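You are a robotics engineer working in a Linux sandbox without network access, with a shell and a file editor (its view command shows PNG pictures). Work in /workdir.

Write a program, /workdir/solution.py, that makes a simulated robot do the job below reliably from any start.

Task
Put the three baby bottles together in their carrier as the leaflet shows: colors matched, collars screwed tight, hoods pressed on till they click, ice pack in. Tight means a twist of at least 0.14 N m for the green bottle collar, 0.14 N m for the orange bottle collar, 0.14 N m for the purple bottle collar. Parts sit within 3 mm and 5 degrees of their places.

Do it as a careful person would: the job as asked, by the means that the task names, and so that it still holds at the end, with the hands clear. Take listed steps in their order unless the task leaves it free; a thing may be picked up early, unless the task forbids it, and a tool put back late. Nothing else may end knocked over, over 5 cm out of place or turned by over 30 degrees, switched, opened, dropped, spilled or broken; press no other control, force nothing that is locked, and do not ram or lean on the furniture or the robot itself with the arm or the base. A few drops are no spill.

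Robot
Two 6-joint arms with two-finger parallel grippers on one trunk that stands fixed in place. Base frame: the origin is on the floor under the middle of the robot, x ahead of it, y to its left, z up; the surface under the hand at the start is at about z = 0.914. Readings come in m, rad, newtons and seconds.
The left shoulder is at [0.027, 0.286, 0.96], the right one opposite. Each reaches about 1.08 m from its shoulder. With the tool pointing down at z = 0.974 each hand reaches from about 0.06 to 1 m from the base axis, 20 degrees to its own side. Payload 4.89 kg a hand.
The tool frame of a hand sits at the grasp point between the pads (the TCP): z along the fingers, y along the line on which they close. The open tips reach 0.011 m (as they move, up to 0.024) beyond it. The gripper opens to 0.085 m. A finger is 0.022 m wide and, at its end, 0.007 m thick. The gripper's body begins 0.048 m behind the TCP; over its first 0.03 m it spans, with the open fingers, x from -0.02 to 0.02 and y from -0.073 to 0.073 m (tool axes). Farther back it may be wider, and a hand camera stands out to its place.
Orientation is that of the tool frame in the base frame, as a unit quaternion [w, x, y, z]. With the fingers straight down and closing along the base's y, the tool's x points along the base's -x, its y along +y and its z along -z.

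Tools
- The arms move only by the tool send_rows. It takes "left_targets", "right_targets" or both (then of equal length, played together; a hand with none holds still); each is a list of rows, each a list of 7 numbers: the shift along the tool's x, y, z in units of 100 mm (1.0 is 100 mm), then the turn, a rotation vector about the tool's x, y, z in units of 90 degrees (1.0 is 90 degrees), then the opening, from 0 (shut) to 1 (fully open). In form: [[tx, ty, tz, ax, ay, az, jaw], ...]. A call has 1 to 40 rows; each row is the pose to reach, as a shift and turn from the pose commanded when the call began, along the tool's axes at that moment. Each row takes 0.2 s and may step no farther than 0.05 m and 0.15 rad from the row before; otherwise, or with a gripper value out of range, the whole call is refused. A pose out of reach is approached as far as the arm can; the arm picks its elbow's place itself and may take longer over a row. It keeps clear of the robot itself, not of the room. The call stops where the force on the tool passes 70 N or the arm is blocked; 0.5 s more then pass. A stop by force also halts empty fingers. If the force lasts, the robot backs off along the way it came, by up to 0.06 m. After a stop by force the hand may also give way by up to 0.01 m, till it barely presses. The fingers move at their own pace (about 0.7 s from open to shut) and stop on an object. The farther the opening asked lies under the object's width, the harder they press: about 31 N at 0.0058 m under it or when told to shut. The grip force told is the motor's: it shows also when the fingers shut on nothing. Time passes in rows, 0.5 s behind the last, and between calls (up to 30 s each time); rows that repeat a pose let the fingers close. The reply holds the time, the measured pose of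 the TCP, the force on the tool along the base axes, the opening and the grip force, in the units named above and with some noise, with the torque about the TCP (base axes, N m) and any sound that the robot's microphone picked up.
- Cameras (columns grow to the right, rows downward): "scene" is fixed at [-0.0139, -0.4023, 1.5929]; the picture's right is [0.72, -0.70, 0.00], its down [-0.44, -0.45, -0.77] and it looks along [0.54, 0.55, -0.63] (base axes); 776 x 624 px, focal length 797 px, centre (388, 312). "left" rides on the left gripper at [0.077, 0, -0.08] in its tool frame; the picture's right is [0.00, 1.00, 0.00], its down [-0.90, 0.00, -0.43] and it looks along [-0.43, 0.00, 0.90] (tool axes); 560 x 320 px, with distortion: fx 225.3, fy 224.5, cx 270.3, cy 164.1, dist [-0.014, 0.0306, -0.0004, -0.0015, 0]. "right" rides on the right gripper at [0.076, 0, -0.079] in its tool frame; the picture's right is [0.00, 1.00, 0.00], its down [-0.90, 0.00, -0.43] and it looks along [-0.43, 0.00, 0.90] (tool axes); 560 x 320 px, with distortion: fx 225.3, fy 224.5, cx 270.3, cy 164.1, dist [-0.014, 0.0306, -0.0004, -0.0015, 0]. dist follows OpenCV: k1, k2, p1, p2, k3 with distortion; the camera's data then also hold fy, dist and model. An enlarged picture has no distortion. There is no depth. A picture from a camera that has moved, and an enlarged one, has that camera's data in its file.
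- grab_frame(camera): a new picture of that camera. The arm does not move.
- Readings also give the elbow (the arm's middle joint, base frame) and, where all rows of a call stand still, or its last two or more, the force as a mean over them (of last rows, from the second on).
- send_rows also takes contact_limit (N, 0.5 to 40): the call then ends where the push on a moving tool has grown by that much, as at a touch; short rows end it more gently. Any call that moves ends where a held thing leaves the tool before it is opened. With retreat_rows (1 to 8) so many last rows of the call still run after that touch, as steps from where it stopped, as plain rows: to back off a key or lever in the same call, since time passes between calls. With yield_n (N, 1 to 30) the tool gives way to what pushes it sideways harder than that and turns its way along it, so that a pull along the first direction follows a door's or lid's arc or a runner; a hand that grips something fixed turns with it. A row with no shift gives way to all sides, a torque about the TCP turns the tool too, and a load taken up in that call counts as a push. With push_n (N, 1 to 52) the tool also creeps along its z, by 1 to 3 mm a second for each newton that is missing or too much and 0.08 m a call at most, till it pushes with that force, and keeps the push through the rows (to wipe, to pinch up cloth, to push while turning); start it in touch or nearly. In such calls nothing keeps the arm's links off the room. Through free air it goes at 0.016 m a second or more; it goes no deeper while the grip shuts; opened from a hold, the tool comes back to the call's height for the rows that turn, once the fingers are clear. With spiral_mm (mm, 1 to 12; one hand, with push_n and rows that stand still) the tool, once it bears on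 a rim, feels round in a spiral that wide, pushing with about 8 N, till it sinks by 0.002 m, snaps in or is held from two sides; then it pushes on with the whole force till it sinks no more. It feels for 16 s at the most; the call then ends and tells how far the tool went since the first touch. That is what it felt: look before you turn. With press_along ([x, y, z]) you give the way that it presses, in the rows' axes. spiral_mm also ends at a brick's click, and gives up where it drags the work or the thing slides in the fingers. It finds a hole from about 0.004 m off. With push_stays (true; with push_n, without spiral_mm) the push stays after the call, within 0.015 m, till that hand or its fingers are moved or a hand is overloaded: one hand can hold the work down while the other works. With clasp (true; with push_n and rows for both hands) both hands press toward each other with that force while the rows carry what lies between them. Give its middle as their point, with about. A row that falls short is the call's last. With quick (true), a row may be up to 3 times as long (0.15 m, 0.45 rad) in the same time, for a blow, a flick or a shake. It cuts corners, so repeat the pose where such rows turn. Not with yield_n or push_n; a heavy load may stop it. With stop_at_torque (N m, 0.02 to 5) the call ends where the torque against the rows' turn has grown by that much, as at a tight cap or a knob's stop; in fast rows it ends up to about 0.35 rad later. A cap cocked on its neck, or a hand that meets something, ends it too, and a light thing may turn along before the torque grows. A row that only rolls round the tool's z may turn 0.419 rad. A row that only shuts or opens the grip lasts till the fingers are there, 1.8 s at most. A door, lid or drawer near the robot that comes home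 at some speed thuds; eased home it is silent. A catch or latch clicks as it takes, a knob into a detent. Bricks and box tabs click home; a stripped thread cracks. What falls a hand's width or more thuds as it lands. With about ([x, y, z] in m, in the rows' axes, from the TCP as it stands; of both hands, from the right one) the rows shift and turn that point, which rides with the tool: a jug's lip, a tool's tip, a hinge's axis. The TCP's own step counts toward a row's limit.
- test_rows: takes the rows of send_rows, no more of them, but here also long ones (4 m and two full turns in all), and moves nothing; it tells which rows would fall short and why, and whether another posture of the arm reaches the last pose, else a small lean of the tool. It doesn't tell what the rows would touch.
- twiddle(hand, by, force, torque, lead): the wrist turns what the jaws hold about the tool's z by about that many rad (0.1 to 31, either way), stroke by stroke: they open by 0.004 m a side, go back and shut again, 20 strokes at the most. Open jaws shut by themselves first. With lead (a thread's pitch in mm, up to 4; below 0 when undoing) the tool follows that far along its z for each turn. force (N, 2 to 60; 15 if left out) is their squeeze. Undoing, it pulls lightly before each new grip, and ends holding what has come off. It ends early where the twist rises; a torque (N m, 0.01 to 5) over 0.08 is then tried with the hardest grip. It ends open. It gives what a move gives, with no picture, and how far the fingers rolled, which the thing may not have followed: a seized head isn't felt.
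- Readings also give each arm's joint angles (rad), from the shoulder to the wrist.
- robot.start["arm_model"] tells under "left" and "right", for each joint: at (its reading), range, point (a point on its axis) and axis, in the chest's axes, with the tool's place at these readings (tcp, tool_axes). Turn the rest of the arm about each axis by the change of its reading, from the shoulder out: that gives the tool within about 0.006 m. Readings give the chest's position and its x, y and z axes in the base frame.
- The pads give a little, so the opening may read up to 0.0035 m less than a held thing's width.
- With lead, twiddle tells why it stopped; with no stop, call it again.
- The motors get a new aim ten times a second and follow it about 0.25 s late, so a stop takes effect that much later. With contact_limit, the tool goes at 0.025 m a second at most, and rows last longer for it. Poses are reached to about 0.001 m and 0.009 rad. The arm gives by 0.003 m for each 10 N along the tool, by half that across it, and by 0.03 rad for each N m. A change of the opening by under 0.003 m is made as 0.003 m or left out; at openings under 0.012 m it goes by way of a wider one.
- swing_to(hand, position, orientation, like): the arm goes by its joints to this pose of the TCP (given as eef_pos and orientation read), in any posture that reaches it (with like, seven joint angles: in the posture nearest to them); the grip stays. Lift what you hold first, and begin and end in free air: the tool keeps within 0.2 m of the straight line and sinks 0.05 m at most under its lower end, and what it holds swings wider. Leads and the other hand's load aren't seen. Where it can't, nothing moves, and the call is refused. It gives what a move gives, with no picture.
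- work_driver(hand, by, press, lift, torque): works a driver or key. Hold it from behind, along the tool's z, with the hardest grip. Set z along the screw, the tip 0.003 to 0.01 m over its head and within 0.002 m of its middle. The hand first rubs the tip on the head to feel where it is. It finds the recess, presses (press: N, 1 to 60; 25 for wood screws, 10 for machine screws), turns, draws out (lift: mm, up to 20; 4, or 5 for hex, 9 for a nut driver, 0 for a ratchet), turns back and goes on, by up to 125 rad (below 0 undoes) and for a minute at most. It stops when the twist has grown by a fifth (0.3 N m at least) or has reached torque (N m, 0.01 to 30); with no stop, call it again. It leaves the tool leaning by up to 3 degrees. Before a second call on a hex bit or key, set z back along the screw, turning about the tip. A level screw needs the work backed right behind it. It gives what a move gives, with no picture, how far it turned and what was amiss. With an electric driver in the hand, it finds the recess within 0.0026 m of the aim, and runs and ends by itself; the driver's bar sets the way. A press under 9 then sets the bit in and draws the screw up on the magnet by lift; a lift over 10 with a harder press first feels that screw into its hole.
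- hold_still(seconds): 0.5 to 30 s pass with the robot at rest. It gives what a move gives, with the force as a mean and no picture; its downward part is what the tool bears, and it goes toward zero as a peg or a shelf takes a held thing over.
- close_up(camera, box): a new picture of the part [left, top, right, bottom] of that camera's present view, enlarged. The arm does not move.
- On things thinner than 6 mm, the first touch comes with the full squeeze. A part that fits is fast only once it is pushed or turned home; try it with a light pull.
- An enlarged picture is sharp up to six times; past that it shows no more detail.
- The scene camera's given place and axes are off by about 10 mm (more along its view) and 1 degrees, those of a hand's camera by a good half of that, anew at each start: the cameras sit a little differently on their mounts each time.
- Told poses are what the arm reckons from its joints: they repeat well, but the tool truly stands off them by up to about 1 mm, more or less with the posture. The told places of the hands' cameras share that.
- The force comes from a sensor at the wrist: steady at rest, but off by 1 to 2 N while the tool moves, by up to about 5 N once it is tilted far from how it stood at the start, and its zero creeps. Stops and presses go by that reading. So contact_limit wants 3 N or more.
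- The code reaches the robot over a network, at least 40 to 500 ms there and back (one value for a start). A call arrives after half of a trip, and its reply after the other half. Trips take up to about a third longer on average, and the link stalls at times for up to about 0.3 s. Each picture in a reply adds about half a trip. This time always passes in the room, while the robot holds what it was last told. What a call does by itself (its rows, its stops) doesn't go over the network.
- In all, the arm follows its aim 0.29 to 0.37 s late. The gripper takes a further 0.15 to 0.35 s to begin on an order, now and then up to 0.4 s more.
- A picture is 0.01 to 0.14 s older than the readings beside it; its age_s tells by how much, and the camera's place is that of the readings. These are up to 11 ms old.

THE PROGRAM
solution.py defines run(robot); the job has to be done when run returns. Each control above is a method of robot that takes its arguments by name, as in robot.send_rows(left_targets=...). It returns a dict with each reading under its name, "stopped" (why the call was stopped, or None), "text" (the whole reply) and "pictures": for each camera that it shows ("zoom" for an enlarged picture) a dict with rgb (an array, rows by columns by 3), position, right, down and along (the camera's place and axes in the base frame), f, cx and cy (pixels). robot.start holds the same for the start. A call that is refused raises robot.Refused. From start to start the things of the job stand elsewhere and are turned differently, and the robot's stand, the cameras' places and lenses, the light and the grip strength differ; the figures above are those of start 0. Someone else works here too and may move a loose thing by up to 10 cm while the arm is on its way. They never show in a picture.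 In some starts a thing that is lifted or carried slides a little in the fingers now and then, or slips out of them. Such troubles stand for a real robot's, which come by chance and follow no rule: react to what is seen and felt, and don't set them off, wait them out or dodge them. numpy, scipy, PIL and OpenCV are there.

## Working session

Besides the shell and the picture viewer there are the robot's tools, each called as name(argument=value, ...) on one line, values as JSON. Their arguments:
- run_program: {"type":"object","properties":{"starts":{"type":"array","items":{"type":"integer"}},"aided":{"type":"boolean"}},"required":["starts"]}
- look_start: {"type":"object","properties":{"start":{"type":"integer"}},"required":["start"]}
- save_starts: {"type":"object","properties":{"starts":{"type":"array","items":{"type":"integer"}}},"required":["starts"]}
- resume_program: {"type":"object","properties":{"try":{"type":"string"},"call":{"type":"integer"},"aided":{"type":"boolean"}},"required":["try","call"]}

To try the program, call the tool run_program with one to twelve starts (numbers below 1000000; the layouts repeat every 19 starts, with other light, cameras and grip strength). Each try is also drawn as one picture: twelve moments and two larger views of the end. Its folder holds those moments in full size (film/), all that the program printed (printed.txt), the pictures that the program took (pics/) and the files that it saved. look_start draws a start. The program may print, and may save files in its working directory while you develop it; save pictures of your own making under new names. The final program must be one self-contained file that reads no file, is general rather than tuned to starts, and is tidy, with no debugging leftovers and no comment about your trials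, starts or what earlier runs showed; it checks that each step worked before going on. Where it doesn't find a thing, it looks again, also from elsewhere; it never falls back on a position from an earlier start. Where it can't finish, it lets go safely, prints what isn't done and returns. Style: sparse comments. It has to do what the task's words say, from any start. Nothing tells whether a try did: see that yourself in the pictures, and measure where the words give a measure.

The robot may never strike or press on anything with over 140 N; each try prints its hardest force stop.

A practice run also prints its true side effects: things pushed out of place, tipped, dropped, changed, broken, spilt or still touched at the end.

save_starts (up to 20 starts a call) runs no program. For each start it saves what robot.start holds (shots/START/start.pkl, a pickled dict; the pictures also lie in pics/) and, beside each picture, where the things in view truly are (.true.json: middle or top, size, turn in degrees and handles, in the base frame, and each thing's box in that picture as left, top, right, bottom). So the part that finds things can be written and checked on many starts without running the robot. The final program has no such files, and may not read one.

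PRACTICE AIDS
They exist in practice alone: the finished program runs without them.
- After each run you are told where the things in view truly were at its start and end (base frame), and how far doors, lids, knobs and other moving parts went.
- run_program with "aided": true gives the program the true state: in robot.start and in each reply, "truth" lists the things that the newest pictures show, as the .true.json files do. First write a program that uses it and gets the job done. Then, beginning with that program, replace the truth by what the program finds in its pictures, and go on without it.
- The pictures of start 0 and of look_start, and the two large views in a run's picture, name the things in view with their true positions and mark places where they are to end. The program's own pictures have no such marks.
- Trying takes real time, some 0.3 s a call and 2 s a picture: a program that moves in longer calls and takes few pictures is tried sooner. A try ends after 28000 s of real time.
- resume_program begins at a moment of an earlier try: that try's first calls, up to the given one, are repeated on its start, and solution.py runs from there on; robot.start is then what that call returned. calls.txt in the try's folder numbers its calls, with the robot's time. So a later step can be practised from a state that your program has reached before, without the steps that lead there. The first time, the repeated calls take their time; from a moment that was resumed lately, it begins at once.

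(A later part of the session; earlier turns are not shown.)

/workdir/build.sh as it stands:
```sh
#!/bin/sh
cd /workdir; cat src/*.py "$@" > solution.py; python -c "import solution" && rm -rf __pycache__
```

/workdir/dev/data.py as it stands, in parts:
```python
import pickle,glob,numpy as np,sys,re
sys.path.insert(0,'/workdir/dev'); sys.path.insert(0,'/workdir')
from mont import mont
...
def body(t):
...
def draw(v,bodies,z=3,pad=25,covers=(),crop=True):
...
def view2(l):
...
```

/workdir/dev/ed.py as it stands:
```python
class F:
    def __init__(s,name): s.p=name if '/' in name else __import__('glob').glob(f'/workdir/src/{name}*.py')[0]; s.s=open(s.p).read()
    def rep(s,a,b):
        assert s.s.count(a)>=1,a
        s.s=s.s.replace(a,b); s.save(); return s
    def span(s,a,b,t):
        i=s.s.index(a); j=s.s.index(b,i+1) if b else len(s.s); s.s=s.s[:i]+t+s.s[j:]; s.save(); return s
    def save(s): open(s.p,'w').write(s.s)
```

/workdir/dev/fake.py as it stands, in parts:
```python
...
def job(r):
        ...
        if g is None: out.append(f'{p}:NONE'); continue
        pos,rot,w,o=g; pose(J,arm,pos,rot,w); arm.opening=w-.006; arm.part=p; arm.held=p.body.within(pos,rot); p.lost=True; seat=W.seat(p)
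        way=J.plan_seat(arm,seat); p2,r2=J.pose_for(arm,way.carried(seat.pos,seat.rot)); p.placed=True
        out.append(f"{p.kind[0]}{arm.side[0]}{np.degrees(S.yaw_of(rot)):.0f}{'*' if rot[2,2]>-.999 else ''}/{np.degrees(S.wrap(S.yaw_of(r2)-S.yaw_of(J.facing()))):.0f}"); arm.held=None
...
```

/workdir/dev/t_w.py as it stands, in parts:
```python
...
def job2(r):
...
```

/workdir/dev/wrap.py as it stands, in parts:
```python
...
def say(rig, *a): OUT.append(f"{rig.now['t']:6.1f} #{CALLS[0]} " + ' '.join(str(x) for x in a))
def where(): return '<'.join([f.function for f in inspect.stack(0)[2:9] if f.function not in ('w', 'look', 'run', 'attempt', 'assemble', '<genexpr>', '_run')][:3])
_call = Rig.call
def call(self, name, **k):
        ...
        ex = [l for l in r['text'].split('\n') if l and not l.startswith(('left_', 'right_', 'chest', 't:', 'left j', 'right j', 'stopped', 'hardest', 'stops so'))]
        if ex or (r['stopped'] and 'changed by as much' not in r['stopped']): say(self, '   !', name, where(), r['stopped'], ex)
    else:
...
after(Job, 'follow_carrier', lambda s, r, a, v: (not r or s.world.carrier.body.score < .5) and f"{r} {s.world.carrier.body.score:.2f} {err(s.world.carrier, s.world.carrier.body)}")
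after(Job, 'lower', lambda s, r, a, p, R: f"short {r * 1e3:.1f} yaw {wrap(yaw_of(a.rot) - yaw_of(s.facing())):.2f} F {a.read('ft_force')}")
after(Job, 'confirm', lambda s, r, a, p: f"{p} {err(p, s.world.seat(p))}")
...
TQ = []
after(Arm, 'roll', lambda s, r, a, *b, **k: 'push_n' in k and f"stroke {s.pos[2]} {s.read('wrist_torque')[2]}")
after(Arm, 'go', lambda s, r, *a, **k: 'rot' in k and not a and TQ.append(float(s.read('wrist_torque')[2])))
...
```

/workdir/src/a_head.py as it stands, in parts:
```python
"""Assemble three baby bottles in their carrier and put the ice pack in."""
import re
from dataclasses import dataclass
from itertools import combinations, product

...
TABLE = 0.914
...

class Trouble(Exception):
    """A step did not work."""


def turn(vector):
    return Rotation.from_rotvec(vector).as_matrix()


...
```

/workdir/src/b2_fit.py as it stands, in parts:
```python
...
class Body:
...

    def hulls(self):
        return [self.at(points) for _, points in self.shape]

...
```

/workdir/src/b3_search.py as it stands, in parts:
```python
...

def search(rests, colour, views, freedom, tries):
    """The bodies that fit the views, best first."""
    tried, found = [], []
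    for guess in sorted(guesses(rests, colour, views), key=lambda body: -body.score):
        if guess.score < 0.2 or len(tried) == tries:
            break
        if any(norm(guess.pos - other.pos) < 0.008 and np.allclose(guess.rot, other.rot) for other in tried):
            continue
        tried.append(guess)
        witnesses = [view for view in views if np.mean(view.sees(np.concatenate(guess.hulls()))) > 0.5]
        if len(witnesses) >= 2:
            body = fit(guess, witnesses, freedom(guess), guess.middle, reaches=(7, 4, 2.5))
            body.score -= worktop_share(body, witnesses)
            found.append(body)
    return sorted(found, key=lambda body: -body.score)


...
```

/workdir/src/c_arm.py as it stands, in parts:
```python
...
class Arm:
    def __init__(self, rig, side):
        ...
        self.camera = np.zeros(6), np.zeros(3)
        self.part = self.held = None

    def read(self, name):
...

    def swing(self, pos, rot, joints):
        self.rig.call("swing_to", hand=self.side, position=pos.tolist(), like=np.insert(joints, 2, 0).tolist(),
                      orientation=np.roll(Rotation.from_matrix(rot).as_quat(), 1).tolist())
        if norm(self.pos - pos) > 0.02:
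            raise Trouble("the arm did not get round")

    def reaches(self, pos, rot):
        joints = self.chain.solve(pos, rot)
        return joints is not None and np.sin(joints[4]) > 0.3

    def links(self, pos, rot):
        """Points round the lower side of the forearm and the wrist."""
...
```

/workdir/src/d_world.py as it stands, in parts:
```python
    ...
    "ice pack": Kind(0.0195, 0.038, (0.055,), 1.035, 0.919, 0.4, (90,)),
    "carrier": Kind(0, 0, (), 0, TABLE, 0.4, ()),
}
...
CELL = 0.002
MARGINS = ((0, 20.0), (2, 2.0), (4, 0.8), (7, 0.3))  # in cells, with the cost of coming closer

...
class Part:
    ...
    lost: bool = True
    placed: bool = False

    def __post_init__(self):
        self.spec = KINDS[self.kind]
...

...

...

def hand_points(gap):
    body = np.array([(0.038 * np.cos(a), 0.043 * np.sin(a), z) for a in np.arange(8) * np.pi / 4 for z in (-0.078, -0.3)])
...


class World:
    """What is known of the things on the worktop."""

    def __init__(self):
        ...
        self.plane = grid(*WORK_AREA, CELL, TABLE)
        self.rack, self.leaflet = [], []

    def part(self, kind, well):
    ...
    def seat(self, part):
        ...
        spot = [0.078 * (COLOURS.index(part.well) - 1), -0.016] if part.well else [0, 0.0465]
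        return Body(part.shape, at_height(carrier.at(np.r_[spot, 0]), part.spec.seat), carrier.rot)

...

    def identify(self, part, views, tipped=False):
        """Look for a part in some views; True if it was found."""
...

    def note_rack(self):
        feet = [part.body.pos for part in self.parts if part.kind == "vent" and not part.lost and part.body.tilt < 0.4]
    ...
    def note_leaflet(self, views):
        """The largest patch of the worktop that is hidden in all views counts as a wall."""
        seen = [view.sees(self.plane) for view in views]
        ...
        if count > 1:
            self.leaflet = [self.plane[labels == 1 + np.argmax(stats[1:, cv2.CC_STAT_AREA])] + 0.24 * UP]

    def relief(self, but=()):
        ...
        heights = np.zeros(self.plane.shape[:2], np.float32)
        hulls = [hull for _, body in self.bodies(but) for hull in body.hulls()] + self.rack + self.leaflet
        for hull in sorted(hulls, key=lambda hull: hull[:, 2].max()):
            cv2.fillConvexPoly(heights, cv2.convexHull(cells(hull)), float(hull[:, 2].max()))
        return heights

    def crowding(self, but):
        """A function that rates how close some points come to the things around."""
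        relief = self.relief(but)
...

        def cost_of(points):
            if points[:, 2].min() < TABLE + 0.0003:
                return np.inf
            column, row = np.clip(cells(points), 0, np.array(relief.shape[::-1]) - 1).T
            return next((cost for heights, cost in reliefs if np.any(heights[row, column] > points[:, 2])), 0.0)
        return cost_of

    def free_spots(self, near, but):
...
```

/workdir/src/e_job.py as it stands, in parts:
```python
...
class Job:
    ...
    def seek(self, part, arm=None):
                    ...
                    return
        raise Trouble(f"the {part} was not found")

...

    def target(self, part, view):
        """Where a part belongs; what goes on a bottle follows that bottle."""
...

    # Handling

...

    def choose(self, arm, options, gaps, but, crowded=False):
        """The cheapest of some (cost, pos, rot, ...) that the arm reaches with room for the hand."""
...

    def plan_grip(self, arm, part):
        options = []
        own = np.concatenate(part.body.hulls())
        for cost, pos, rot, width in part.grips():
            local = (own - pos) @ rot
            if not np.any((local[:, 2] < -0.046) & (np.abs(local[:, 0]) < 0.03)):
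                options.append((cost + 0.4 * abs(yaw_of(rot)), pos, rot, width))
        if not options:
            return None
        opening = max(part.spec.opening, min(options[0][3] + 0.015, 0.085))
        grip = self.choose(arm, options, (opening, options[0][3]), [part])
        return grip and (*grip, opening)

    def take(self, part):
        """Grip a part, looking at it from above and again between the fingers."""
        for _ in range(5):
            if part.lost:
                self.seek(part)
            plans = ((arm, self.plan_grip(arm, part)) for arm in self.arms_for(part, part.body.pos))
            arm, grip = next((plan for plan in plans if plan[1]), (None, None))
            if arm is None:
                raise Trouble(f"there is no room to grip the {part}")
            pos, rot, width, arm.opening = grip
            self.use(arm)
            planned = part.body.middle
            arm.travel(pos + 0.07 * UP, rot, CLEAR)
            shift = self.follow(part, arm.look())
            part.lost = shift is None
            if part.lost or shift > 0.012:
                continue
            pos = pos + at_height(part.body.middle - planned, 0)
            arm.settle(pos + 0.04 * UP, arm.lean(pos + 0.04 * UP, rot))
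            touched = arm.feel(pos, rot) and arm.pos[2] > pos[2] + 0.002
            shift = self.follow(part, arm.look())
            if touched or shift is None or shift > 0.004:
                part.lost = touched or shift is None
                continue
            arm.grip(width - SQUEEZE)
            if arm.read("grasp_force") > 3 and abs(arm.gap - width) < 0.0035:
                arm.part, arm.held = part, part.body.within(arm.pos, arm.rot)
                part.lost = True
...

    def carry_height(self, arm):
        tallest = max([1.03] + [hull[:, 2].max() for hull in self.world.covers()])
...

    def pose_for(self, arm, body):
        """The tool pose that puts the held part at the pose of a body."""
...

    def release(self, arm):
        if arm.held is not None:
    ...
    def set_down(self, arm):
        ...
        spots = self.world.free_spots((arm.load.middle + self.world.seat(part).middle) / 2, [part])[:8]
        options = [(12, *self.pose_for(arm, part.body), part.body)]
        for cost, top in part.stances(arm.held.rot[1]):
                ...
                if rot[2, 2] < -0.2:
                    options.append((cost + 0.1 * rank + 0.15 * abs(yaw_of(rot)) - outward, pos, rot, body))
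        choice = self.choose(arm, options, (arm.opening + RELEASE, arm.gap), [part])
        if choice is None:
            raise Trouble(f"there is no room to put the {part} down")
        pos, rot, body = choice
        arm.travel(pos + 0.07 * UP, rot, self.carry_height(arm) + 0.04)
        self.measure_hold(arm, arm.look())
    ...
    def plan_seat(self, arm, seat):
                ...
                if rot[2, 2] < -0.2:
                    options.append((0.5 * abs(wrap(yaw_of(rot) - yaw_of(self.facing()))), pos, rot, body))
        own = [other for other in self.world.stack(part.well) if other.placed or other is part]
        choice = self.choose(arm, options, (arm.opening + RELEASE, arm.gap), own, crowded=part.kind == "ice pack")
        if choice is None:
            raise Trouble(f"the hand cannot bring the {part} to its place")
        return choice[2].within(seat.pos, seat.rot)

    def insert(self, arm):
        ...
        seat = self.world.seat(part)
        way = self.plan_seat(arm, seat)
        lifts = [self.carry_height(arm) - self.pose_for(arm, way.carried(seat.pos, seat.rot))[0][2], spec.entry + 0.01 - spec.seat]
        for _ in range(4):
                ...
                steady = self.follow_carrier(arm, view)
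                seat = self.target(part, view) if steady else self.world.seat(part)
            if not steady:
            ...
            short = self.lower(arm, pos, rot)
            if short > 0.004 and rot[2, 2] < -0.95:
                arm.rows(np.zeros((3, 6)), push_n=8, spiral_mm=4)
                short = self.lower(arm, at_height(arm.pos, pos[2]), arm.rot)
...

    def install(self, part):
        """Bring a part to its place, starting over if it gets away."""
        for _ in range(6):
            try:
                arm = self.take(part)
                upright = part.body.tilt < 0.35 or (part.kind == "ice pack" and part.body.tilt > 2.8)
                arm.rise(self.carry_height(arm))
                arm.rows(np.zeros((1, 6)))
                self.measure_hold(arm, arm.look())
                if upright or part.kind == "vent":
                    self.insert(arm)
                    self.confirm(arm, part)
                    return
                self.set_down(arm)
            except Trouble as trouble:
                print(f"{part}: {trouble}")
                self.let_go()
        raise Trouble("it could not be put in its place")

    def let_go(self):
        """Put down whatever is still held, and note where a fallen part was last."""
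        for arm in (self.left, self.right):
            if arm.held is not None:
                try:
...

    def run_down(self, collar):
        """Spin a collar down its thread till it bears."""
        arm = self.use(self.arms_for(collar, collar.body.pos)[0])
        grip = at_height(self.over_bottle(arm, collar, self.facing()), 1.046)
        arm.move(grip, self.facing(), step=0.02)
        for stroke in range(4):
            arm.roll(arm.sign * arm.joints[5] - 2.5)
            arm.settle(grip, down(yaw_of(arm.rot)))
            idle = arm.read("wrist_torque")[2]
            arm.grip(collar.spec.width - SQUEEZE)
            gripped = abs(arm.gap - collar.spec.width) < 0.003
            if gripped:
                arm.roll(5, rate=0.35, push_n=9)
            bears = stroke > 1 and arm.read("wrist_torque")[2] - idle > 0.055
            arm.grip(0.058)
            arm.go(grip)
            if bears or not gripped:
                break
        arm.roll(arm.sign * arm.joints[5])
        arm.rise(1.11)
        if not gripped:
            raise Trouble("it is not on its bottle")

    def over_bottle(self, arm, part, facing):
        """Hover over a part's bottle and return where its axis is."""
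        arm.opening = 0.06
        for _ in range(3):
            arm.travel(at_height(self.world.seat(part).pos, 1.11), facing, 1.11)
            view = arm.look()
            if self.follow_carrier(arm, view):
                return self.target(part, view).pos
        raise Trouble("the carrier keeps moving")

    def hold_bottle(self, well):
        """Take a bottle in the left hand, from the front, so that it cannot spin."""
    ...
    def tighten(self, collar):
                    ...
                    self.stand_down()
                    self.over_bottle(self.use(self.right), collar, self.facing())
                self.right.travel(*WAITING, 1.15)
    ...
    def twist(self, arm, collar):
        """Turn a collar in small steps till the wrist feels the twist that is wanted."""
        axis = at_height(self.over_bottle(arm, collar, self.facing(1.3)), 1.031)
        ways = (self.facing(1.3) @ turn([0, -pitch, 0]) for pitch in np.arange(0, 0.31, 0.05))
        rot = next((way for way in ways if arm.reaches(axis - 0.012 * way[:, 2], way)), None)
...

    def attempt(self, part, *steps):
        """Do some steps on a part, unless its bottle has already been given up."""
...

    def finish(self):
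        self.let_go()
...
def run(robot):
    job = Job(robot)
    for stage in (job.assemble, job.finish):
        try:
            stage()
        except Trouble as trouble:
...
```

```bash
cd /workdir && cp -r src /tmp/src_017 && cat > /tmp/e.py <<'EOF'
import sys; sys.path.insert(0,'/workdir/dev')
from ed import F
F('a_').rep('''class Trouble(Exception):
    """A step did not work."""
''','''class Trouble(Exception):
    """A step did not work."""


class DeadEnd(Trouble):
    """A step cannot work as things stand."""
''')
F('b2').rep('''    def hulls(self):
''','''    def frame_for(self, body):
        """The pose of the frame that carries this body to where another is."""
        rot = body.rot @ self.rot.T
        return body.pos - rot @ self.pos, rot

    def hulls(self):
''')
c=F('c_')
c.rep("        self.part = self.held = None\n","        self.part = self.caught = self.held = None\n")
c.span("    def swing(self","    def reaches(",'''    def swing(self, pos, rot, joints):
        quaternion = np.roll(Rotation.from_matrix(rot).as_quat(), 1)
        for _ in range(5):
            with suppress(Trouble):
                self.rig.call("swing_to", hand=self.side, position=pos.tolist(), orientation=quaternion.tolist(),
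                              like=np.insert(joints, 2, 0).tolist())
            if norm(self.pos - pos) < 0.02 and norm(turn_between(self.rot, rot)) < 0.2:
                return
        raise Trouble("the arm did not get round")

''')
F('a_').rep("import re\n","import re\nfrom contextlib import suppress\n")
d=F('d_')
d.rep("    placed: bool = False\n","    placed: bool = False\n    sunk: float = 0.0\n")
d.rep("at_height(carrier.at(np.r_[spot, 0]), part.spec.seat)","at_height(carrier.at(np.r_[spot, 0]), part.spec.seat - part.sunk)")
d.rep("        self.rack, self.leaflet = [], []\n","        self.rack = []\n        self.leaflet = np.zeros(self.plane.shape[:2], np.float32)\n")
d.rep("counts as a wall.","lies under the leaning leaflet.")
d.rep("            self.leaflet = [self.plane[labels == 1 + np.argmax(stats[1:, cv2.CC_STAT_AREA])] + 0.24 * UP]\n",
"""            patch = labels == 1 + np.argmax(stats[1:, cv2.CC_STAT_AREA])
            self.leaflet[patch] = TABLE + np.minimum(0.02 + 1.8 * CELL * np.cumsum(patch, 1), 0.24)[patch]
""")
d.rep(" + self.rack + self.leaflet\n"," + self.rack\n")
d.rep("        return heights\n\n    def crowding","        return np.maximum(heights, self.leaflet)\n\n    def crowding")
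d.rep('"carrier": Kind(0, 0, (), 0, TABLE, 0.4, ()),','"carrier": Kind(0, 0, (), 0, TABLE, 0.33, ()),')
EOF
python /tmp/e.py; cat > dev/t_ask.py <<'EOF'
from t_w import *
for r,n in (('017_start42',584),('017_start45',554)):
    J,L=job2(r); W=J.world
    for p in W.parts[:14]: p.placed=True
    for p in W.parts[9:12]: p.sunk=.005
    ls=[l for l in L if l['n']>n-2][:11]; print([(l['n'],l['tag'][:10]) for l in ls])
    P=W.part('hood','purple'); seat=W.seat(P); vs=[view2(l) for l in ls]
    print([ (t['name'],t['centre'],t['tilt']) for l in ls for t in l['truth'] if 'purple bottle hood' in t['name']][:1],seat.middle)
    cv2.imwrite(f'/tmp/ask{r[-2:]}.png',mont([draw(v,[seat],z=2,pad=30) for v in vs[:6]],6))
EOF
cd dev; cat mont.py; python t_ask.py; grep -i "purple bottle hood" ../runs/017_start42/*.txt | head -3
```

```text
import sys, numpy as np, cv2
def mont(files, cols, scale=1.0, out='view/m.png', labels=None):
    ims=[cv2.imread(f) if isinstance(f,str) else f for f in files]
    ims=[cv2.resize(i,None,fx=scale,fy=scale,interpolation=cv2.INTER_AREA if scale<1 else cv2.INTER_CUBIC) for i in ims]
    h=max(i.shape[0] for i in ims); w=max(i.shape[1] for i in ims)
    rows=(len(ims)+cols-1)//cols
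    M=np.zeros((rows*h,cols*w,3),np.uint8)
    for k,i in enumerate(ims):
        r,c=divmod(k,cols); M[r*h:r*h+i.shape[0],c*w:c*w+i.shape[1]]=i
        lab=labels[k] if labels else (files[k].split('/')[-1] if isinstance(files[k],str) else str(k))
        cv2.putText(M,str(lab),(c*w+4,r*h+14),0,0.45,(0,255,255),1)
    cv2.imwrite(out,M)
if __name__=='__main__':
    mont(sys.argv[4:],int(sys.argv[2]),float(sys.argv[3]),sys.argv[1])
[(584, 'confirm<in'), (587, 'look_round'), (589, 'look_round'), (591, 'look_round'), (594, 'look_round'), (596, 'look_round'), (599, 'look_round'), (601, 'look_round'), (603, 'look_round'), (606, 'look_round'), (608, 'look_round')]
[] [0.52 0.1  1.06]Traceback (most recent call last):
  File "/workdir/dev/t_ask.py", line 9, in <module>
    cv2.imwrite(f'/tmp/ask{r[-2:]}.png',mont([draw(v,[seat],z=2,pad=30) for v in vs[:6]],6))
    ~~~~~~~~~~~^^^^^^^^^^^^^^^^^^^^^^^^^^^^^^^^^^^^^^^^^^^^^^^^^^^^^^^^^^^^^^^^^^^^^^^^^^^^^
cv2.error: OpenCV(4.12.0) /io/opencv/modules/imgcodecs/src/loadsave.cpp:1146: error: (-215:Assertion failed) !_img.empty() in function 'imwrite'
```

```bash
cd /workdir/dev && cat > t_ask.py <<'EOF'
from t_w import *
ims=[]
for r,n in (('017_start42',584),('017_start45',554)):
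    J,L=job2(r); W=J.world
    for p in W.parts[:14]: p.placed=True
    for p in W.parts[9:12]: p.sunk=.005
    ls=[l for l in L if l['n']>n-2][:11]
    P=W.part('hood','purple'); seat=W.seat(P); vs=[view2(l) for l in ls]
    out=[]; t0=time.time()
    for h in S.headings(4):
      for tilt in (.2,):
        g=seat.moved(np.r_[0,0,.005,h@[0,tilt,0]],seat.middle)
        ws=[v for v in vs[1:6] if np.mean(v.sees(np.concatenate(g.hulls())))>.5]
        b=S.fit(g,ws,np.diag([.003]*3+[.1,.1,0])[:5],g.middle,reaches=(7,5,4,2.5)); out.append(b)
        print(len(ws),(b.middle-seat.middle)*1e3,round(np.degrees(b.tilt),1),round(b.score,2),S.worktop_share(b,ws))
    print('seat',S.rate(seat,ws),time.time()-t0)
    b=max(out,key=lambda b:b.score)
    ims+=[draw(v,[b],z=2,pad=20)[:260,:260] for v in vs[:6]]
mont(ims,6,out='/tmp/a.png')
EOF
python t_ask.py
```

```text
5 [6.6  5.8  3.23] 26.7 0.66 0.0
5 [6.62 5.83 3.16] 25.8 0.65 0.0
5 [6.58 6.04 5.31] 18.4 0.57 0.0
5 [6.61 5.86 3.16] 25.7 0.66 0.0
seat 0.17062574785939263 0.13718318939208984
5 [ 1.31  5.86 -0.85] 11.4 0.65 0.0
5 [ 1.06  6.22 -0.94] 13.1 0.67 0.0
5 [ 1.06  6.29 -0.62] 12.0 0.66 0.0
5 [ 1.23  5.87 -0.34] 9.3 0.66 0.0
seat 0.2707687519999405 0.10523724555969238
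```

View /tmp/a.png

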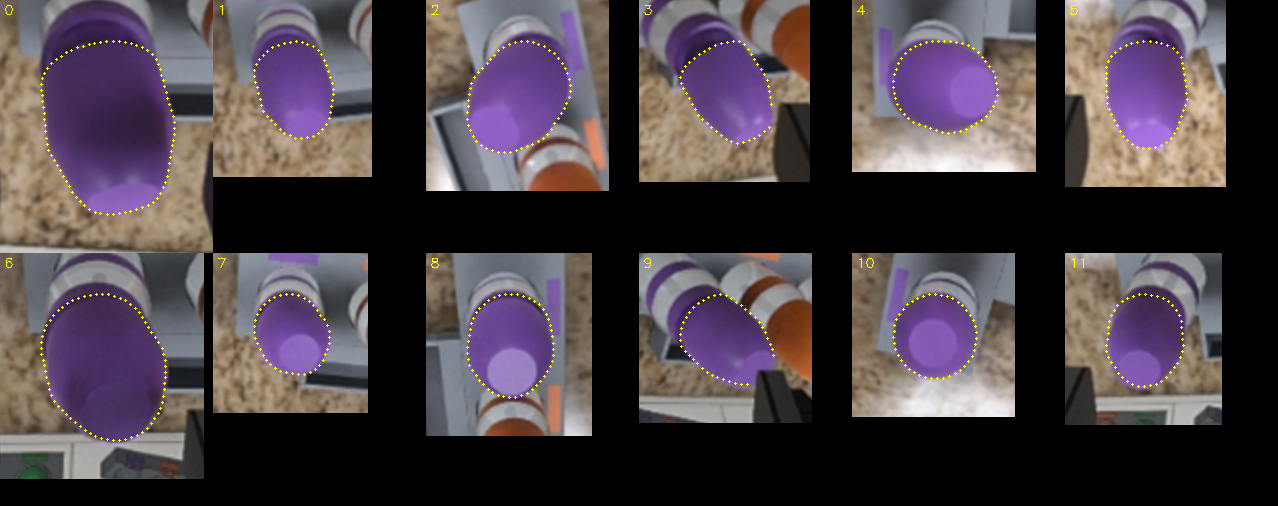

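```bash
cd /workdir && cat > /tmp/e.py <<'EOF'
import sys; sys.path.insert(0,'/workdir/dev')
from ed import F
b=F('b3')
b.rep('''        witnesses = [view for view in views if np.mean(view.sees(np.concatenate(guess.hulls()))) > 0.5]
        if len(witnesses) >= 2:
            body = fit(guess, witnesses, freedom(guess), guess.middle, reaches=(7, 4, 2.5))
            body.score -= worktop_share(body, witnesses)
            found.append(body)
    return sorted(found, key=lambda body: -body.score)
''','''    return sorted((examine(guess, views, freedom(guess)) for guess in tried), key=lambda body: -body.score)
''')
b.rep("    tried, found = [], []\n","    tried = []\n")
b.rep('''        if any(norm(guess.pos - other.pos) < 0.008 and np.allclose(guess.rot, other.rot) for other in tried):
            continue
        tried.append(guess)
''','''        if not any(norm(guess.pos - other.pos) < 0.008 and np.allclose(guess.rot, other.rot) for other in tried):
            tried.append(guess)
''')
b.rep('''def search(rests''','''def examine(guess, views, freedom):
    """A guess fitted to the views that show it, of which it takes two."""
    witnesses = [view for view in views if np.mean(view.sees(np.concatenate(guess.hulls()))) > 0.5]
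    if len(witnesses) < 2:
        return Body(guess.shape, guess.pos, guess.rot)
    body = fit(guess, witnesses, freedom, guess.middle, reaches=(7, 4, 2.5))
    body.score -= worktop_share(body, witnesses)
    return body


def search(rests''')
d=F('d_')
d.span("    def identify(self","    def note_rack",'''    def beneath(self, part, body):
        """The placed parts that a body sits on."""
        return [other for other in self.stack(part.well) if other.placed and norm((self.seat(other).pos - body.pos)[:2]) < 0.025]

    def askew(self, part, views):
        """Bodies that sit crooked or high on a part's place, best first."""
        seat = part.showing(self.seat(part))
        twists = [np.r_[lift * UP, heading @ [0, 0.15, 0]] for lift, heading in product((0.005, 0.015, 0.03), headings(4))]
        freedom = np.diag([0.003] * 3 + [0.1] * 2 + [0.1 * (part.kind == "ice pack")])
        return sorted((examine(seat.moved(twist, seat.middle), views, freedom) for twist in twists), key=lambda body: -body.score)

    def identify(self, part, views, tipped=False):
        """Look for a part in some views; True if it was found."""
        rests = part.rests(tipped)
        if tipped and part is not self.carrier:
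            rests += [Body(rest.shape, rest.pos + (CARRIER_TOP - TABLE) * UP, rest.rot) for rest in rests]
        bodies = search(rests, part.colour, views, part.freedom, 40 if tipped else 14)
        if part is not self.carrier and part.body and norm((part.body.middle - self.seat(part).middle)[:2]) < 0.02:
            bodies = sorted(bodies + self.askew(part, views), key=lambda body: -body.score)
        for body in bodies:
            others = self.bodies(but=[part] + self.beneath(part, body))
            taken = any(other.colour == part.colour and norm(known.middle - body.middle) < 0.02 for other, known in others)
            if body.score > part.spec.trust and not taken:
                part.body, part.lost = part.tidied(body), False
                return True
        return False

''')
d.rep('''        def cost_of(points):
            if points[:, 2].min() < TABLE + 0.0003:
                return np.inf
            column, row = np.clip(cells(points), 0, np.array(relief.shape[::-1]) - 1).T
            return next((cost for heights, cost in reliefs if np.any(heights[row, column] > points[:, 2])), 0.0)
''','''        def cost_of(points):
            column, row = np.clip(cells(points), 0, np.array(relief.shape[::-1]) - 1).T
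            lowest = points[:, 2].min()
            if lowest < TABLE + 0.0003 or np.any(relief[row, column] > np.maximum(points[:, 2], lowest + 0.035)):
                return np.inf
            return next((cost for heights, cost in reliefs if np.any(heights[row, column] > points[:, 2])), 0.0)
''')
d.rep('"""A function that rates how close some points come to the things around."""','"""A function that rates how close some points come to the things around; the lowest may brush them."""')
d.rep("MARGINS = ((0, 20.0),","MARGINS = ((0, 9.0),")
e=F('e_')
e.rep('''        raise Trouble(f"the {part} was not found")''','''        raise DeadEnd(f"the {part} was not found")''')
e.span("    def target(self","    # Handling",'''    def locate(self, part, view):
        """Where the axis of a placed part is."""
        return fit(self.world.seat(part), [view], sliding(0.001 if part.kind == "bottle" else 0.002), reaches=(4, 3, 2)).pos

    def target(self, part, view, guide="bottle"):
        """Where a part belongs; what goes on a bottle follows that bottle or its collar."""
        seat = self.world.seat(part)
        if part.kind not in ("bottle", "ice pack"):
            seat.pos = at_height(self.locate(self.world.part(guide, part.well), view), seat.pos[2])
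        return seat

    def measure_hold(self, arm, view):
        """Find out how the part sits in the fingers, and whether it has slid."""
        self.check_hold(arm)
        across, closing, along = arm.rot.T
        pads, view.covers = arm.pos + 0.012 * along, []
        shifts = np.c_[[0.002 * closing, 0.001 * UP, 0.002 * across], np.zeros((3, 3))]
        freedom = np.vstack([shifts * [[1], [1], [0.15]], np.r_[0, 0, 0, 0.05 * closing]])
        best = before = arm.caught.carried(arm.pos, arm.rot)
        steady, lead = fit(before, [view], freedom[:2], reaches=(4, 3, 2)), 0.15
        for drop, swing in product(np.arange(0, 0.026, 0.005), (0, -0.15, 0.15, -0.3, 0.3)):
            guess = steady.moved(np.r_[-drop * UP, swing * closing], pads)
            slid = fit(guess, [view], freedom[:3 + bool(swing)], pads, reaches=(4, 2))
            gain = advantage(slid, steady, view) - 0.35 * bool(swing)
            if gain > lead and (swing or before.pos[2] - slid.pos[2] > 0.0035):
                best, lead = slid, gain
        seen = fit(best, [view], shifts[::2], reaches=(4, 3, 2))
        arm.caught, arm.held = best.within(arm.pos, arm.rot), seen.within(arm.pos, arm.rot)
        view.covers = seen.hulls()

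''')
e.span("    def plan_grip(self","    def carry_height",'''    def plan_grip(self, arm, part):
        own, choices = np.concatenate(part.body.hulls()), []
        for cost, pos, rot, width in part.grips():
            local = (own - pos) @ rot
            if not np.any((local[:, 2] < -0.046) & (np.abs(local[:, 0]) < 0.03)):
                for extra, opening in ((0, max(part.spec.opening, width + 0.015)), (2.5, width + 0.008)):
                    choices.append((cost + extra + 0.4 * abs(yaw_of(rot)), pos, rot, min(opening, 0.085), width))
        return self.choose(arm, choices, [part] + self.world.beneath(part, part.body))

    def take(self, part):
        """Grip a part, looking at it from above and again between the fingers."""
        for _ in range(5):
            if part.lost:
                self.seek(part)
            plans = ((arm, self.plan_grip(arm, part)) for arm in self.arms_for(part, part.body.pos))
            arm, grip = next((plan for plan in plans if plan[1]), (None, None))
            if arm is None:
                raise DeadEnd(f"there is no room to grip the {part}")
            pos, rot, opening, width = grip
            hold = part.body.within(pos, rot)
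            self.use(arm).opening = opening
            arm.travel(pos + 0.07 * UP, rot, CLEAR)
            shift = self.follow(part, arm.look())
            part.lost = shift is None
            if part.lost or shift > 0.012:
                continue
            pos, rot = hold.frame_for(part.body)
            arm.settle(pos + 0.04 * UP, arm.lean(pos + 0.04 * UP, rot))
            touched = arm.feel(pos, rot) and arm.pos[2] > pos[2] + 0.002
            shift = self.follow(part, arm.look())
            if touched or shift is None or shift > 0.004:
                part.lost = touched or shift is None
                continue
            arm.grip(width - SQUEEZE)
            part.lost = True
            if arm.read("grasp_force") > 3 and abs(arm.gap - width) < 0.0035:
                hold.pos = hold.pos + (part.body.within(arm.pos, arm.rot).middle - hold.middle) * [1, 0, 1]
                arm.part, arm.caught, arm.held = part, hold, hold
                return arm
            arm.grip(opening)
        raise Trouble(f"the {part} could not be gripped")

''')
e.span("    def choose(self","    def plan_grip",'''    def choose(self, arm, options, but, crowded=False):
        """The cheapest of some (cost, pos, rot, opening, ...) that the arm reaches with room for the hand."""
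        crowding = self.world.crowding(but)
        best, least = None, 40
        for cost, pos, rot, opening, *rest in sorted(options, key=lambda option: option[0]):
            if cost >= least:
                break
            cost += 0 if crowded else crowding(pos + hand_points(opening) @ rot.T)
            if cost < least and arm.reaches(pos, rot) and arm.reaches(pos + 0.012 * UP, rot):
                cost += 5 * crowding(arm.links(pos, rot))
                if cost < least:
                    best, least = (pos, rot, opening, *rest), cost
        return best

''')
d.span("def hand_points","class World",'''@cache
def hand_points(opening):
    """Points all over the hand while it opens from a hold."""
    body = np.array([(0.038 * np.cos(a), 0.043 * np.sin(a), z) for a in np.arange(8) * np.pi / 4 for z in (-0.078, -0.3)])
    camera = np.array(list(product((0.03, 0.098), (-0.022, 0.022), (-0.065, -0.105))))
    hulls = finger_hulls(opening) + finger_hulls(opening - 0.008) + [body, camera]
    pairs = np.array([pair for hull in hulls for pair in combinations(hull, 2)])
    return np.linspace(pairs[:, 0], pairs[:, 1], 9).reshape(-1, 3)


''')
F('a_').rep("from itertools","from functools import cache\nfrom itertools")
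e.span("    def pose_for(self","    def release",'''    def lower(self, arm, pos, rot, limit=5):
        """Lower the held part till it bears; how far above pos that was."""
        if not arm.reaches(arm.pos, rot):
            arm.feel(pos + 0.012 * UP, arm.lean(pos + 0.012 * UP, rot))
        arm.feel(pos - 0.014 * UP, rot, limit)
        self.check_hold(arm)
        return arm.pos[2] - pos[2]

''')
e.rep("self.pose_for(arm, ","arm.held.frame_for(")
e.rep("        options = [(12, *arm.held.frame_for(part.body), part.body)]\n","        opening = arm.opening + RELEASE\n        options = [(12, *arm.held.frame_for(part.body), opening, part.body)]\n")
e.rep("- outward, pos, rot, body))","- outward, pos, rot, opening, body))")
e.rep("self.choose(arm, options, (arm.opening + RELEASE, arm.gap), [part])","self.choose(arm, options, [part])")
e.rep("        pos, rot, body = choice\n","        pos, rot, _, body = choice\n")
e.rep("- yaw_of(self.facing()))), pos, rot, body))","- yaw_of(self.facing()))), pos, rot, arm.opening + RELEASE, body))")
e.rep('''        own = [other for other in self.world.stack(part.well) if other.placed or other is part]
        choice = self.choose(arm, options, (arm.opening + RELEASE, arm.gap), own, crowded=part.kind == "ice pack")
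''','''        choice = self.choose(arm, options, [part] + self.world.beneath(part, seat), crowded=part.kind == "ice pack")
''')
e.rep("return choice[2].within(","return choice[3].within(")
e.rep("seat = self.target(part, view) if steady else self.world.seat(part)","seat = self.target(part, view, guide) if steady else self.world.seat(part)")
e.rep('''        way = self.plan_seat(arm, seat)
''','''        guide, slack = ("collar", 0.0015) if part.kind == "hood" else ("bottle", 0.0035)
        way = self.plan_seat(arm, seat)
''')
e.rep('''            if short > 0.004 and rot[2, 2] < -0.95:
''','''            if short > slack:
                short = self.lower(arm, pos, rot, limit=9)
            if short > slack and rot[2, 2] < -0.95:
''')
e.span("    def install(self","    def let_go",'''    def install(self, part):
        """Bring a part to its place, starting over if it gets away."""
        for _ in range(6):
            try:
                arm = self.take(part)
                arm.rise(self.carry_height(arm))
                arm.rows(np.zeros((1, 6)))
                self.measure_hold(arm, arm.look())
                upright = abs(arm.held.rot[2, 2]) if part.kind == "ice pack" else -arm.held.rot[2, 2]
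                if upright > 0.9 or part.kind == "vent":
                    self.insert(arm)
                    self.confirm(arm, part)
                    return
                self.set_down(arm)
            except DeadEnd:
                raise
            except Trouble as trouble:
                print(f"{part}: {trouble}")
            finally:
                self.let_go()
        raise Trouble("it could not be put in its place")

''')
e.span("    def run_down(self","    def hold_bottle",'''    def run_down(self, collar):
        """Spin a collar down its thread till it bears."""
        arm = self.use(self.arms_for(collar, collar.body.pos)[0])
        grip = at_height(self.over_bottle(arm, collar), 1.046)
        arm.move(grip, self.facing(), step=0.02)
        turned = 0.0
        for _ in range(7):
            arm.roll(arm.sign * arm.joints[5] - 2.5)
            arm.settle(grip, down(yaw_of(arm.rot)))
            arm.grip(collar.spec.width - SQUEEZE)
            gripped, before = abs(arm.gap - collar.spec.width) < 0.003, arm.joints[5]
            bears = gripped and arm.roll(5, rate=0.15, push_n=9, stop_at_torque=0.07)["stopped"]
            turned += abs(arm.joints[5] - before)
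            arm.grip(0.058)
            arm.go(grip)
            if turned > (9 if bears else 17) or not gripped:
                break
        arm.roll(arm.sign * arm.joints[5])
        arm.rise(1.11)
        if not gripped:
            raise Trouble("it is not on its bottle")
        collar.sunk = 0.005

    def over_bottle(self, arm, part):
        """Hover over a part's bottle and return where its axis is."""
        arm.opening = 0.06
        for _ in range(3):
            arm.travel(at_height(self.world.seat(part).pos, 1.11), self.facing(), 1.11)
            view = arm.look()
            if self.follow_carrier(arm, view):
                return self.target(part, view).pos
        raise Trouble("the carrier keeps moving")

''')
e.rep("self.over_bottle(self.use(self.right), collar, self.facing())","self.over_bottle(self.use(self.right), collar)")
e.rep('''        axis = at_height(self.over_bottle(arm, collar, self.facing(1.3)), 1.031)
''','''        arm.opening = 0.06
        arm.travel(at_height(self.world.seat(collar).pos, 1.11), self.facing(1.3), 1.11)
        axis = at_height(self.locate(collar, arm.look()), 1.031)
''')
e.span("    def attempt(self","    def finish",'''    def stage(self, kind, *steps):
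        """Do some steps on each part of a kind; one that fails gets a second turn after the others."""
        broken = {part.well for part in self.undone}
        waiting = [part for part in self.world.parts if part.kind == kind and part.well not in broken]
        for part in waiting + waiting:
            if part in waiting:
                try:
                    for step in steps:
                        step(part)
                    waiting.remove(part)
                    self.undone.pop(part, None)
                except Trouble as trouble:
                    self.undone[part] = trouble

    def assemble(self):
        self.survey()
        for kind in ("bottle", "vent", "nipple"):
            self.stage(kind, self.install)
        self.stage("collar", self.install, self.run_down)
        self.stage("collar", self.tighten)
        self.stand_down()
        self.stage("hood", self.install, self.press)
        self.stage("ice pack", self.install)

''')
e.rep("        for _ in range(6):\n            try:\n                arm = self.take(part)","        part.lost, part.placed = part.lost or part.placed, False\n        for _ in range(6):\n            try:\n                arm = self.take(part)")
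e.rep('''    for stage in (job.assemble, job.finish):
        try:
            stage()''','''    for work in (job.assemble, job.finish):
        try:
            work()''')
w=F('/workdir/dev/wrap.py')
w.rep("lambda s, r, a, p, R: f\"short","lambda s, r, a, p, R, limit=5: f\"short")
w.rep("'attempt'","'stage'")
w.rep("f\"stroke {s.pos[2]} {s.read('wrist_torque')[2]}\"","f\"stroke {s.pos[2]} {s.read('wrist_torque')[2]} j {s.joints[5]:.2f} {(r['stopped'] or '')[:60]}\"")
w.rep("""'changed by as much' not in r['stopped'])""","""'changed by as much' not in r['stopped'] and 'stop_at_torque' not in k)""")
f=F('/workdir/dev/fake.py')
f.rep("pos,rot,w,o=g","pos,rot,o,w=g").rep("J.pose_for(arm,","arm.held.frame_for(")
EOF
python /tmp/e.py && ./build.sh dev/wrap.py && cd dev && python fake.py 13
```

```text
013_start3 1 bl-0/0 bl-0/-45 bl-0/-45 vl-0/0 vl-0/0 vl-0/0 nl-0/0 nr-0/0 nr-30/-0 cl-0/0 cr-0/0 cr30/0 hl-0/0 hr-0/0 hr-0/0 il59/-90
014_start0 0 bl-0/-0 bl-0/-45 bl-0/45 vl-0/-0 vl-0/-0 vl-0/-0 nr-0/-0 nr-0/-0 nr-0/-0 cr-0/-0 cr-0/-0 cr-0/-0 hr-0/-0 hr-0/-45 hr-0/-0 il88/-90
014_start1 0 bl-0/0 bl-0/-45 bl-0/-45 vl-0/0 vl-0/0 vl-0/0 nr-0/0 nr-0/0 nr-0/0 cr-0/0 cr-0/0 cr-0/0 hr-0/0 hr-0/0 hr-0/0 il87/-90
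014_start2 0 bl-0/0 bl-0/-45 bl-0/45 vl-0/0 vl-0/0 vl-0/0 nr-15/-0 nr-0/0 nr-0/0 cr-0/0 cr-0/0 cr-0/0 hr-0/0 hr-0/0 hr-0/0 il-98/90
014_start4 0 bl-0/0 bl-0/-45 bl-0/-45 vl-0/0 vl-0/0 vl-0/0 nr60/-0 nr-0/0 nr-0/0 cr-0/0 cr-0/0 cr-0/0 hr-0/0 hr-0/-45 hr-0/0 il-87/90
014_start5 0 bl-0/-0 bl-0/-45 bl-0/45 vl-0/-0 vl-0/-0 vl-0/-0 nr-0/-0 nr-0/-0 nr-0/-0 cr-0/-0 cr-30/-0 cr30/-0 hr-0/-0 hr-0/-0 hr-0/-0 il-74/90
014_start6 0 bl-0/0 bl-0/-45 bl-0/-60 vl-0/0 vl-0/0 vl-0/0 nl30/0 nr-0/0 nr-0/0 cl-0/0 cr30/0 cr-0/0 hl-0/0 hr-0/-45 hr-0/0 il87/-90
014_start7 0 bl-0/-0 bl-0/45 bl-0/60 vl-0/-0 vl-0/-0 vl-0/-0 nl15/0 nr-0/-0 nr30/-0 cl-0/-0 cr-30/-0 cr-0/-0 hl-0/-0 hr-0/-0 hr-0/-45 il-69/90
014_start9 0 bl-0/0 bl-0/-45 bl-0/-45 vl-0/0 vl-0/0 vl-0/0 nl-0/0 nr-0/0 nr-0/0 cl-0/0 cr-0/0 cr-45/0 hl-0/0 hr-0/0 hr-0/-45 il-90/90
014_start12 0 bl-60/0 bl-0/-60 bl-0/-45 vl-0/0 vl-0/0 vl-0/0 nl-0/0 nr-0/0 nr-0/0 cl-0/0 cr-0/0 cr-0/0 hl-0/0 hr-0/0 hr-0/-45 il-78/90
014_start14 0 bl-0/0 bl-0/-45 bl-0/-45 vl-0/0 vl-0/0 vl-0/0 nr-0/0 nr-0/0 nr-0/0 cr-15/-0 cr-0/0 cr-15/-0 hr-0/0 hr-0/-45 hr-0/-45 il-87/90
014_start15 0 bl-0/0 bl-0/-45 bl-0/-45 vl-0/0 vl-0/0 vl-0/0 nr-0/0 nr-0/0 nr-0/0 cr-0/0 cr-0/0 cr-45/-0 hr-0/0 hr-0/0 hr-0/0 il-87/90
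014_start18 0 bl-0/-0 bl-0/-45 bl30/-45 vl-0/-0 vl-0/-0 vl-0/-0 nr-0/-0 nr-0/-0 nr-0/-0 cr-0/-0 cr-0/-0 cr-0/-0 hr-0/-0 hr-0/-0 hr-0/-0 il-75/90
```

```bash
cd /workdir && grep -h "heard" runs/01[467]*/trace.txt | sed 's/.*send_rows//' | sort | uniq -c | sort -rn | head -5; cd dev; cat > /tmp/t.py <<'EOF'
import sys; sys.path.insert(0,'/workdir/dev')
from t_w import *
J,L=job2('017_start47'); W=J.world
for p in W.parts[:13]: p.placed=True
P=W.part('hood','orange'); P.lost=True; vs=[view2(l) for l in L if 533<l['n']<=550]; print(W.identify(P,vs,True))
g=J.plan_grip(J.right,P); print(g[0]*1e3,g[1],g[2:]); print(W.crowding([P])(g[0]+S.hand_points(g[2])@g[1].T))
for r,n in (('017_start42',584),('017_start45',554)):
    J,L=job2(r); W=J.world
    for p in W.parts[:14]: p.placed=True
    for p in W.parts[9:12]: p.sunk=.005
    P=W.part('hood','purple'); P.body=W.seat(P); P.lost=True; t0=time.time()
    print(W.identify(P,[view2(l) for l in L if l['n']>n][:5],True),np.degrees(P.body.tilt),P.body.score,time.time()-t0)
    g=J.plan_grip(J.right,P); print(g[0]*1e3,g[1][:,2],g[2:],P.body.rot[:,2]); print(W.crowding([P]+W.beneath(P,P.body))(g[0]+S.hand_points(g[2])@g[1].T))
EOF
python /tmp/t.py
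```

```text
     31  rows<press None ['heard: snap']
      2  rows<go<move stopped in row 8 (right hand): the held thing left the tool; the commanded pose is now the measured one ['heard: thud']
TrueTraceback (most recent call last):
  File "/tmp/t.py", line 6, in <module>
    g=J.plan_grip(J.right,P); print(g[0]*1e3,g[1],g[2:]); print(W.crowding([P])(g[0]+S.hand_points(g[2])@g[1].T))
                                    ~^^^
TypeError: 'NoneType' object is not subscriptable
```

```bash
cd /workdir/dev; cat > /tmp/t.py <<'EOF'
import sys; sys.path.insert(0,'/workdir/dev')
from t_w import *
J,L=job2('017_start47'); W=J.world
for p in W.parts[:13]: p.placed=True
P=W.part('hood','orange'); P.lost=True; vs=[view2(l) for l in L if 533<l['n']<=550]; print(W.identify(P,vs,True))
print(P.body.pos*1e3,P.body.rot[:,2]); rel=W.relief([P])
for c,pos,rot,w in list(P.grips())[::3]:
    pts=pos+S.hand_points(.051)@rot.T; col,row=np.clip(S.cells(pts),0,np.array(rel.shape[::-1])-1).T; pen=rel[row,col]-pts[:,2]; k=pen.argmax()
    print(round(c,2),pos*1e3,rot[:,2],'low %.1f'%(pts[:,2].min()*1e3),'pen %.0f'%(pen[k]*1e3),S.hand_points(.051)[k]*1e3,J.right.reaches(pos,rot))
im=cv2.applyColorMap(np.clip((rel-.914)*1000,0,255).astype(np.uint8),cv2.COLORMAP_JET)
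for h in P.body.hulls(): cv2.polylines(im,[cv2.convexHull(S.cells(h))],True,(255,255,255))
a=cv2.resize(im.transpose(1,0,2)[::-1,::-1],None,fx=1.5,fy=1.5)
mont([a]+[draw(v,[P.body],z=1,crop=False) for v in vs[:3]],2,out='/tmp/a.png')
EOF
python /tmp/t.py
```

```text
True
[ 698.15 -179.67  943.62] [-0.79  0.49 -0.37]
7.7 [ 686.96 -172.66  942.06] [-0.58  0.36 -0.73] low 917.9 pen 102 [-14.    64.06 -50.13] True
8.7 [ 692.46 -176.1   944.69] [-0.58  0.36 -0.73] low 920.5 pen 92 [-10.5   58.81 -31.64] True
7.43 [ 686.27 -172.22  942.43] [-0.52  0.33 -0.79] low 917.8 pen 97 [-14.    66.69 -59.38] True
8.43 [ 691.77 -175.67  945.05] [-0.52  0.33 -0.79] low 920.4 pen 90 [ -7.  68. -64.] True
7.17 [ 685.65 -171.84  942.79] [-0.46  0.29 -0.84] low 917.8 pen 91 [-14.  68. -66.] True
8.17 [ 691.15 -175.28  945.41] [-0.46  0.29 -0.84] low 920.5 pen 91 [-14.    64.06 -50.13] True
6.91 [ 685.11 -171.5   943.15] [-0.4   0.25 -0.88] low 918.1 pen 79 [-14.    65.38 -54.75] True
7.91 [ 690.61 -174.94  945.77] [-0.4   0.25 -0.88] low 920.7 pen 86 [-14.    66.69 -59.38] True
6.65 [ 684.65 -171.21  943.5 ] [-0.33  0.21 -0.92] low 918.5 pen 69 [-14.    64.06 -50.13] True
7.65 [ 690.15 -174.65  946.13] [-0.33  0.21 -0.92] low 921.1 pen 76 [-14.    57.5  -27.02] True
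6.39 [ 684.28 -170.97  943.85] [-0.26  0.16 -0.95] low 919.1 pen 62 [-14.    57.5  -27.02] True
7.39 [ 689.78 -174.42  946.47] [-0.26  0.16 -0.95] low 921.7 pen 71 [-14.    57.5  -27.02] True
6.12 [ 683.99 -170.79  944.19] [-0.19  0.12 -0.97] low 919.9 pen 57 [-14.    57.5  -27.02] True
7.12 [ 689.49 -174.24  946.81] [-0.19  0.12 -0.97] low 922.5 pen 65 [-14.    57.5  -27.02] True
5.86 [ 683.79 -170.67  944.51] [-0.12  0.07 -0.99] low 920.8 pen 51 [-14.    57.5  -27.02] True
6.86 [ 689.29 -174.11  947.14] [-0.12  0.07 -0.99] low 923.5 pen 59 [-14.    57.5  -27.02] True
5.6 [ 683.68 -170.6   944.82] [-0.04  0.03 -1.  ] low 922.0 pen 49 [-8.62 33.94 16.23] True
6.6 [ 689.18 -174.05  947.44] [-0.04  0.03 -1.  ] low 924.6 pen 54 [-14.    57.5  -27.02] True
5.34 [ 683.67 -170.59  945.11] [ 0.03 -0.02 -1.  ] low 922.4 pen 46 [-2.87 33.   20.98] True
6.34 [ 689.17 -174.04  947.74] [ 0.03 -0.02 -1.  ] low 925.1 pen 49 [-14.    57.5  -27.02] True
5.08 [ 683.75 -170.64  945.38] [ 0.1  -0.06 -0.99] low 921.9 pen 45 [-2.87 33.   20.98] True
6.08 [ 689.25 -174.09  948.01] [ 0.1  -0.06 -0.99] low 924.5 pen 47 [ 2.87 33.   20.98] True
4.82 [ 683.92 -170.75  945.63] [ 0.18 -0.11 -0.98] low 921.4 pen 45 [ 2.87 33.   20.98] True
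5.82 [ 689.42 -174.19  948.26] [ 0.18 -0.11 -0.98] low 924.1 pen 43 [ 5.75 33.   20.98] True
4.55 [ 684.18 -170.91  945.86] [ 0.25 -0.16 -0.96] low 921.2 pen 46 [ 5.75 33.   20.98] True
5.55 [ 689.68 -174.36  948.48] [ 0.25 -0.16 -0.96] low 923.8 pen 45 [11.5  33.   20.98] True
4.29 [ 684.52 -171.13  946.06] [ 0.32 -0.2  -0.93] low 921.1 pen 48 [ 2.87 33.   20.98] True
5.29 [ 690.02 -174.57  948.68] [ 0.32 -0.2  -0.93] low 923.7 pen 45 [11.5  33.   20.98] True
4.03 [ 683.04 -170.2   945.32] [ 0.38 -0.24 -0.89] low 920.2 pen 48 [ 2.87 33.   20.98] True
5.03 [ 688.54 -173.64  947.94] [ 0.38 -0.24 -0.89] low 922.9 pen 46 [11.5  33.   20.98] True
3.77 [ 681.65 -169.33  944.56] [ 0.45 -0.28 -0.85] low 919.6 pen 48 [ 2.87 33.   20.98] True
4.77 [ 687.15 -172.78  947.18] [ 0.45 -0.28 -0.85] low 922.2 pen 47 [11.5  33.   20.98] True
3.51 [ 680.38 -168.53  943.78] [ 0.51 -0.32 -0.8 ] low 919.1 pen 48 [ 8.62 33.   20.98] True
4.51 [ 685.88 -171.97  946.4 ] [ 0.51 -0.32 -0.8 ] low 921.7 pen 51 [11.5  33.   20.98] True
3.25 [ 679.22 -167.8   942.99] [ 0.57 -0.36 -0.74] low 918.7 pen 48 [ 8.62 33.   20.98] True
4.25 [ 684.71 -171.25  945.61] [ 0.57 -0.36 -0.74] low 921.4 pen 48 [11.5  33.94 16.23] True
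```

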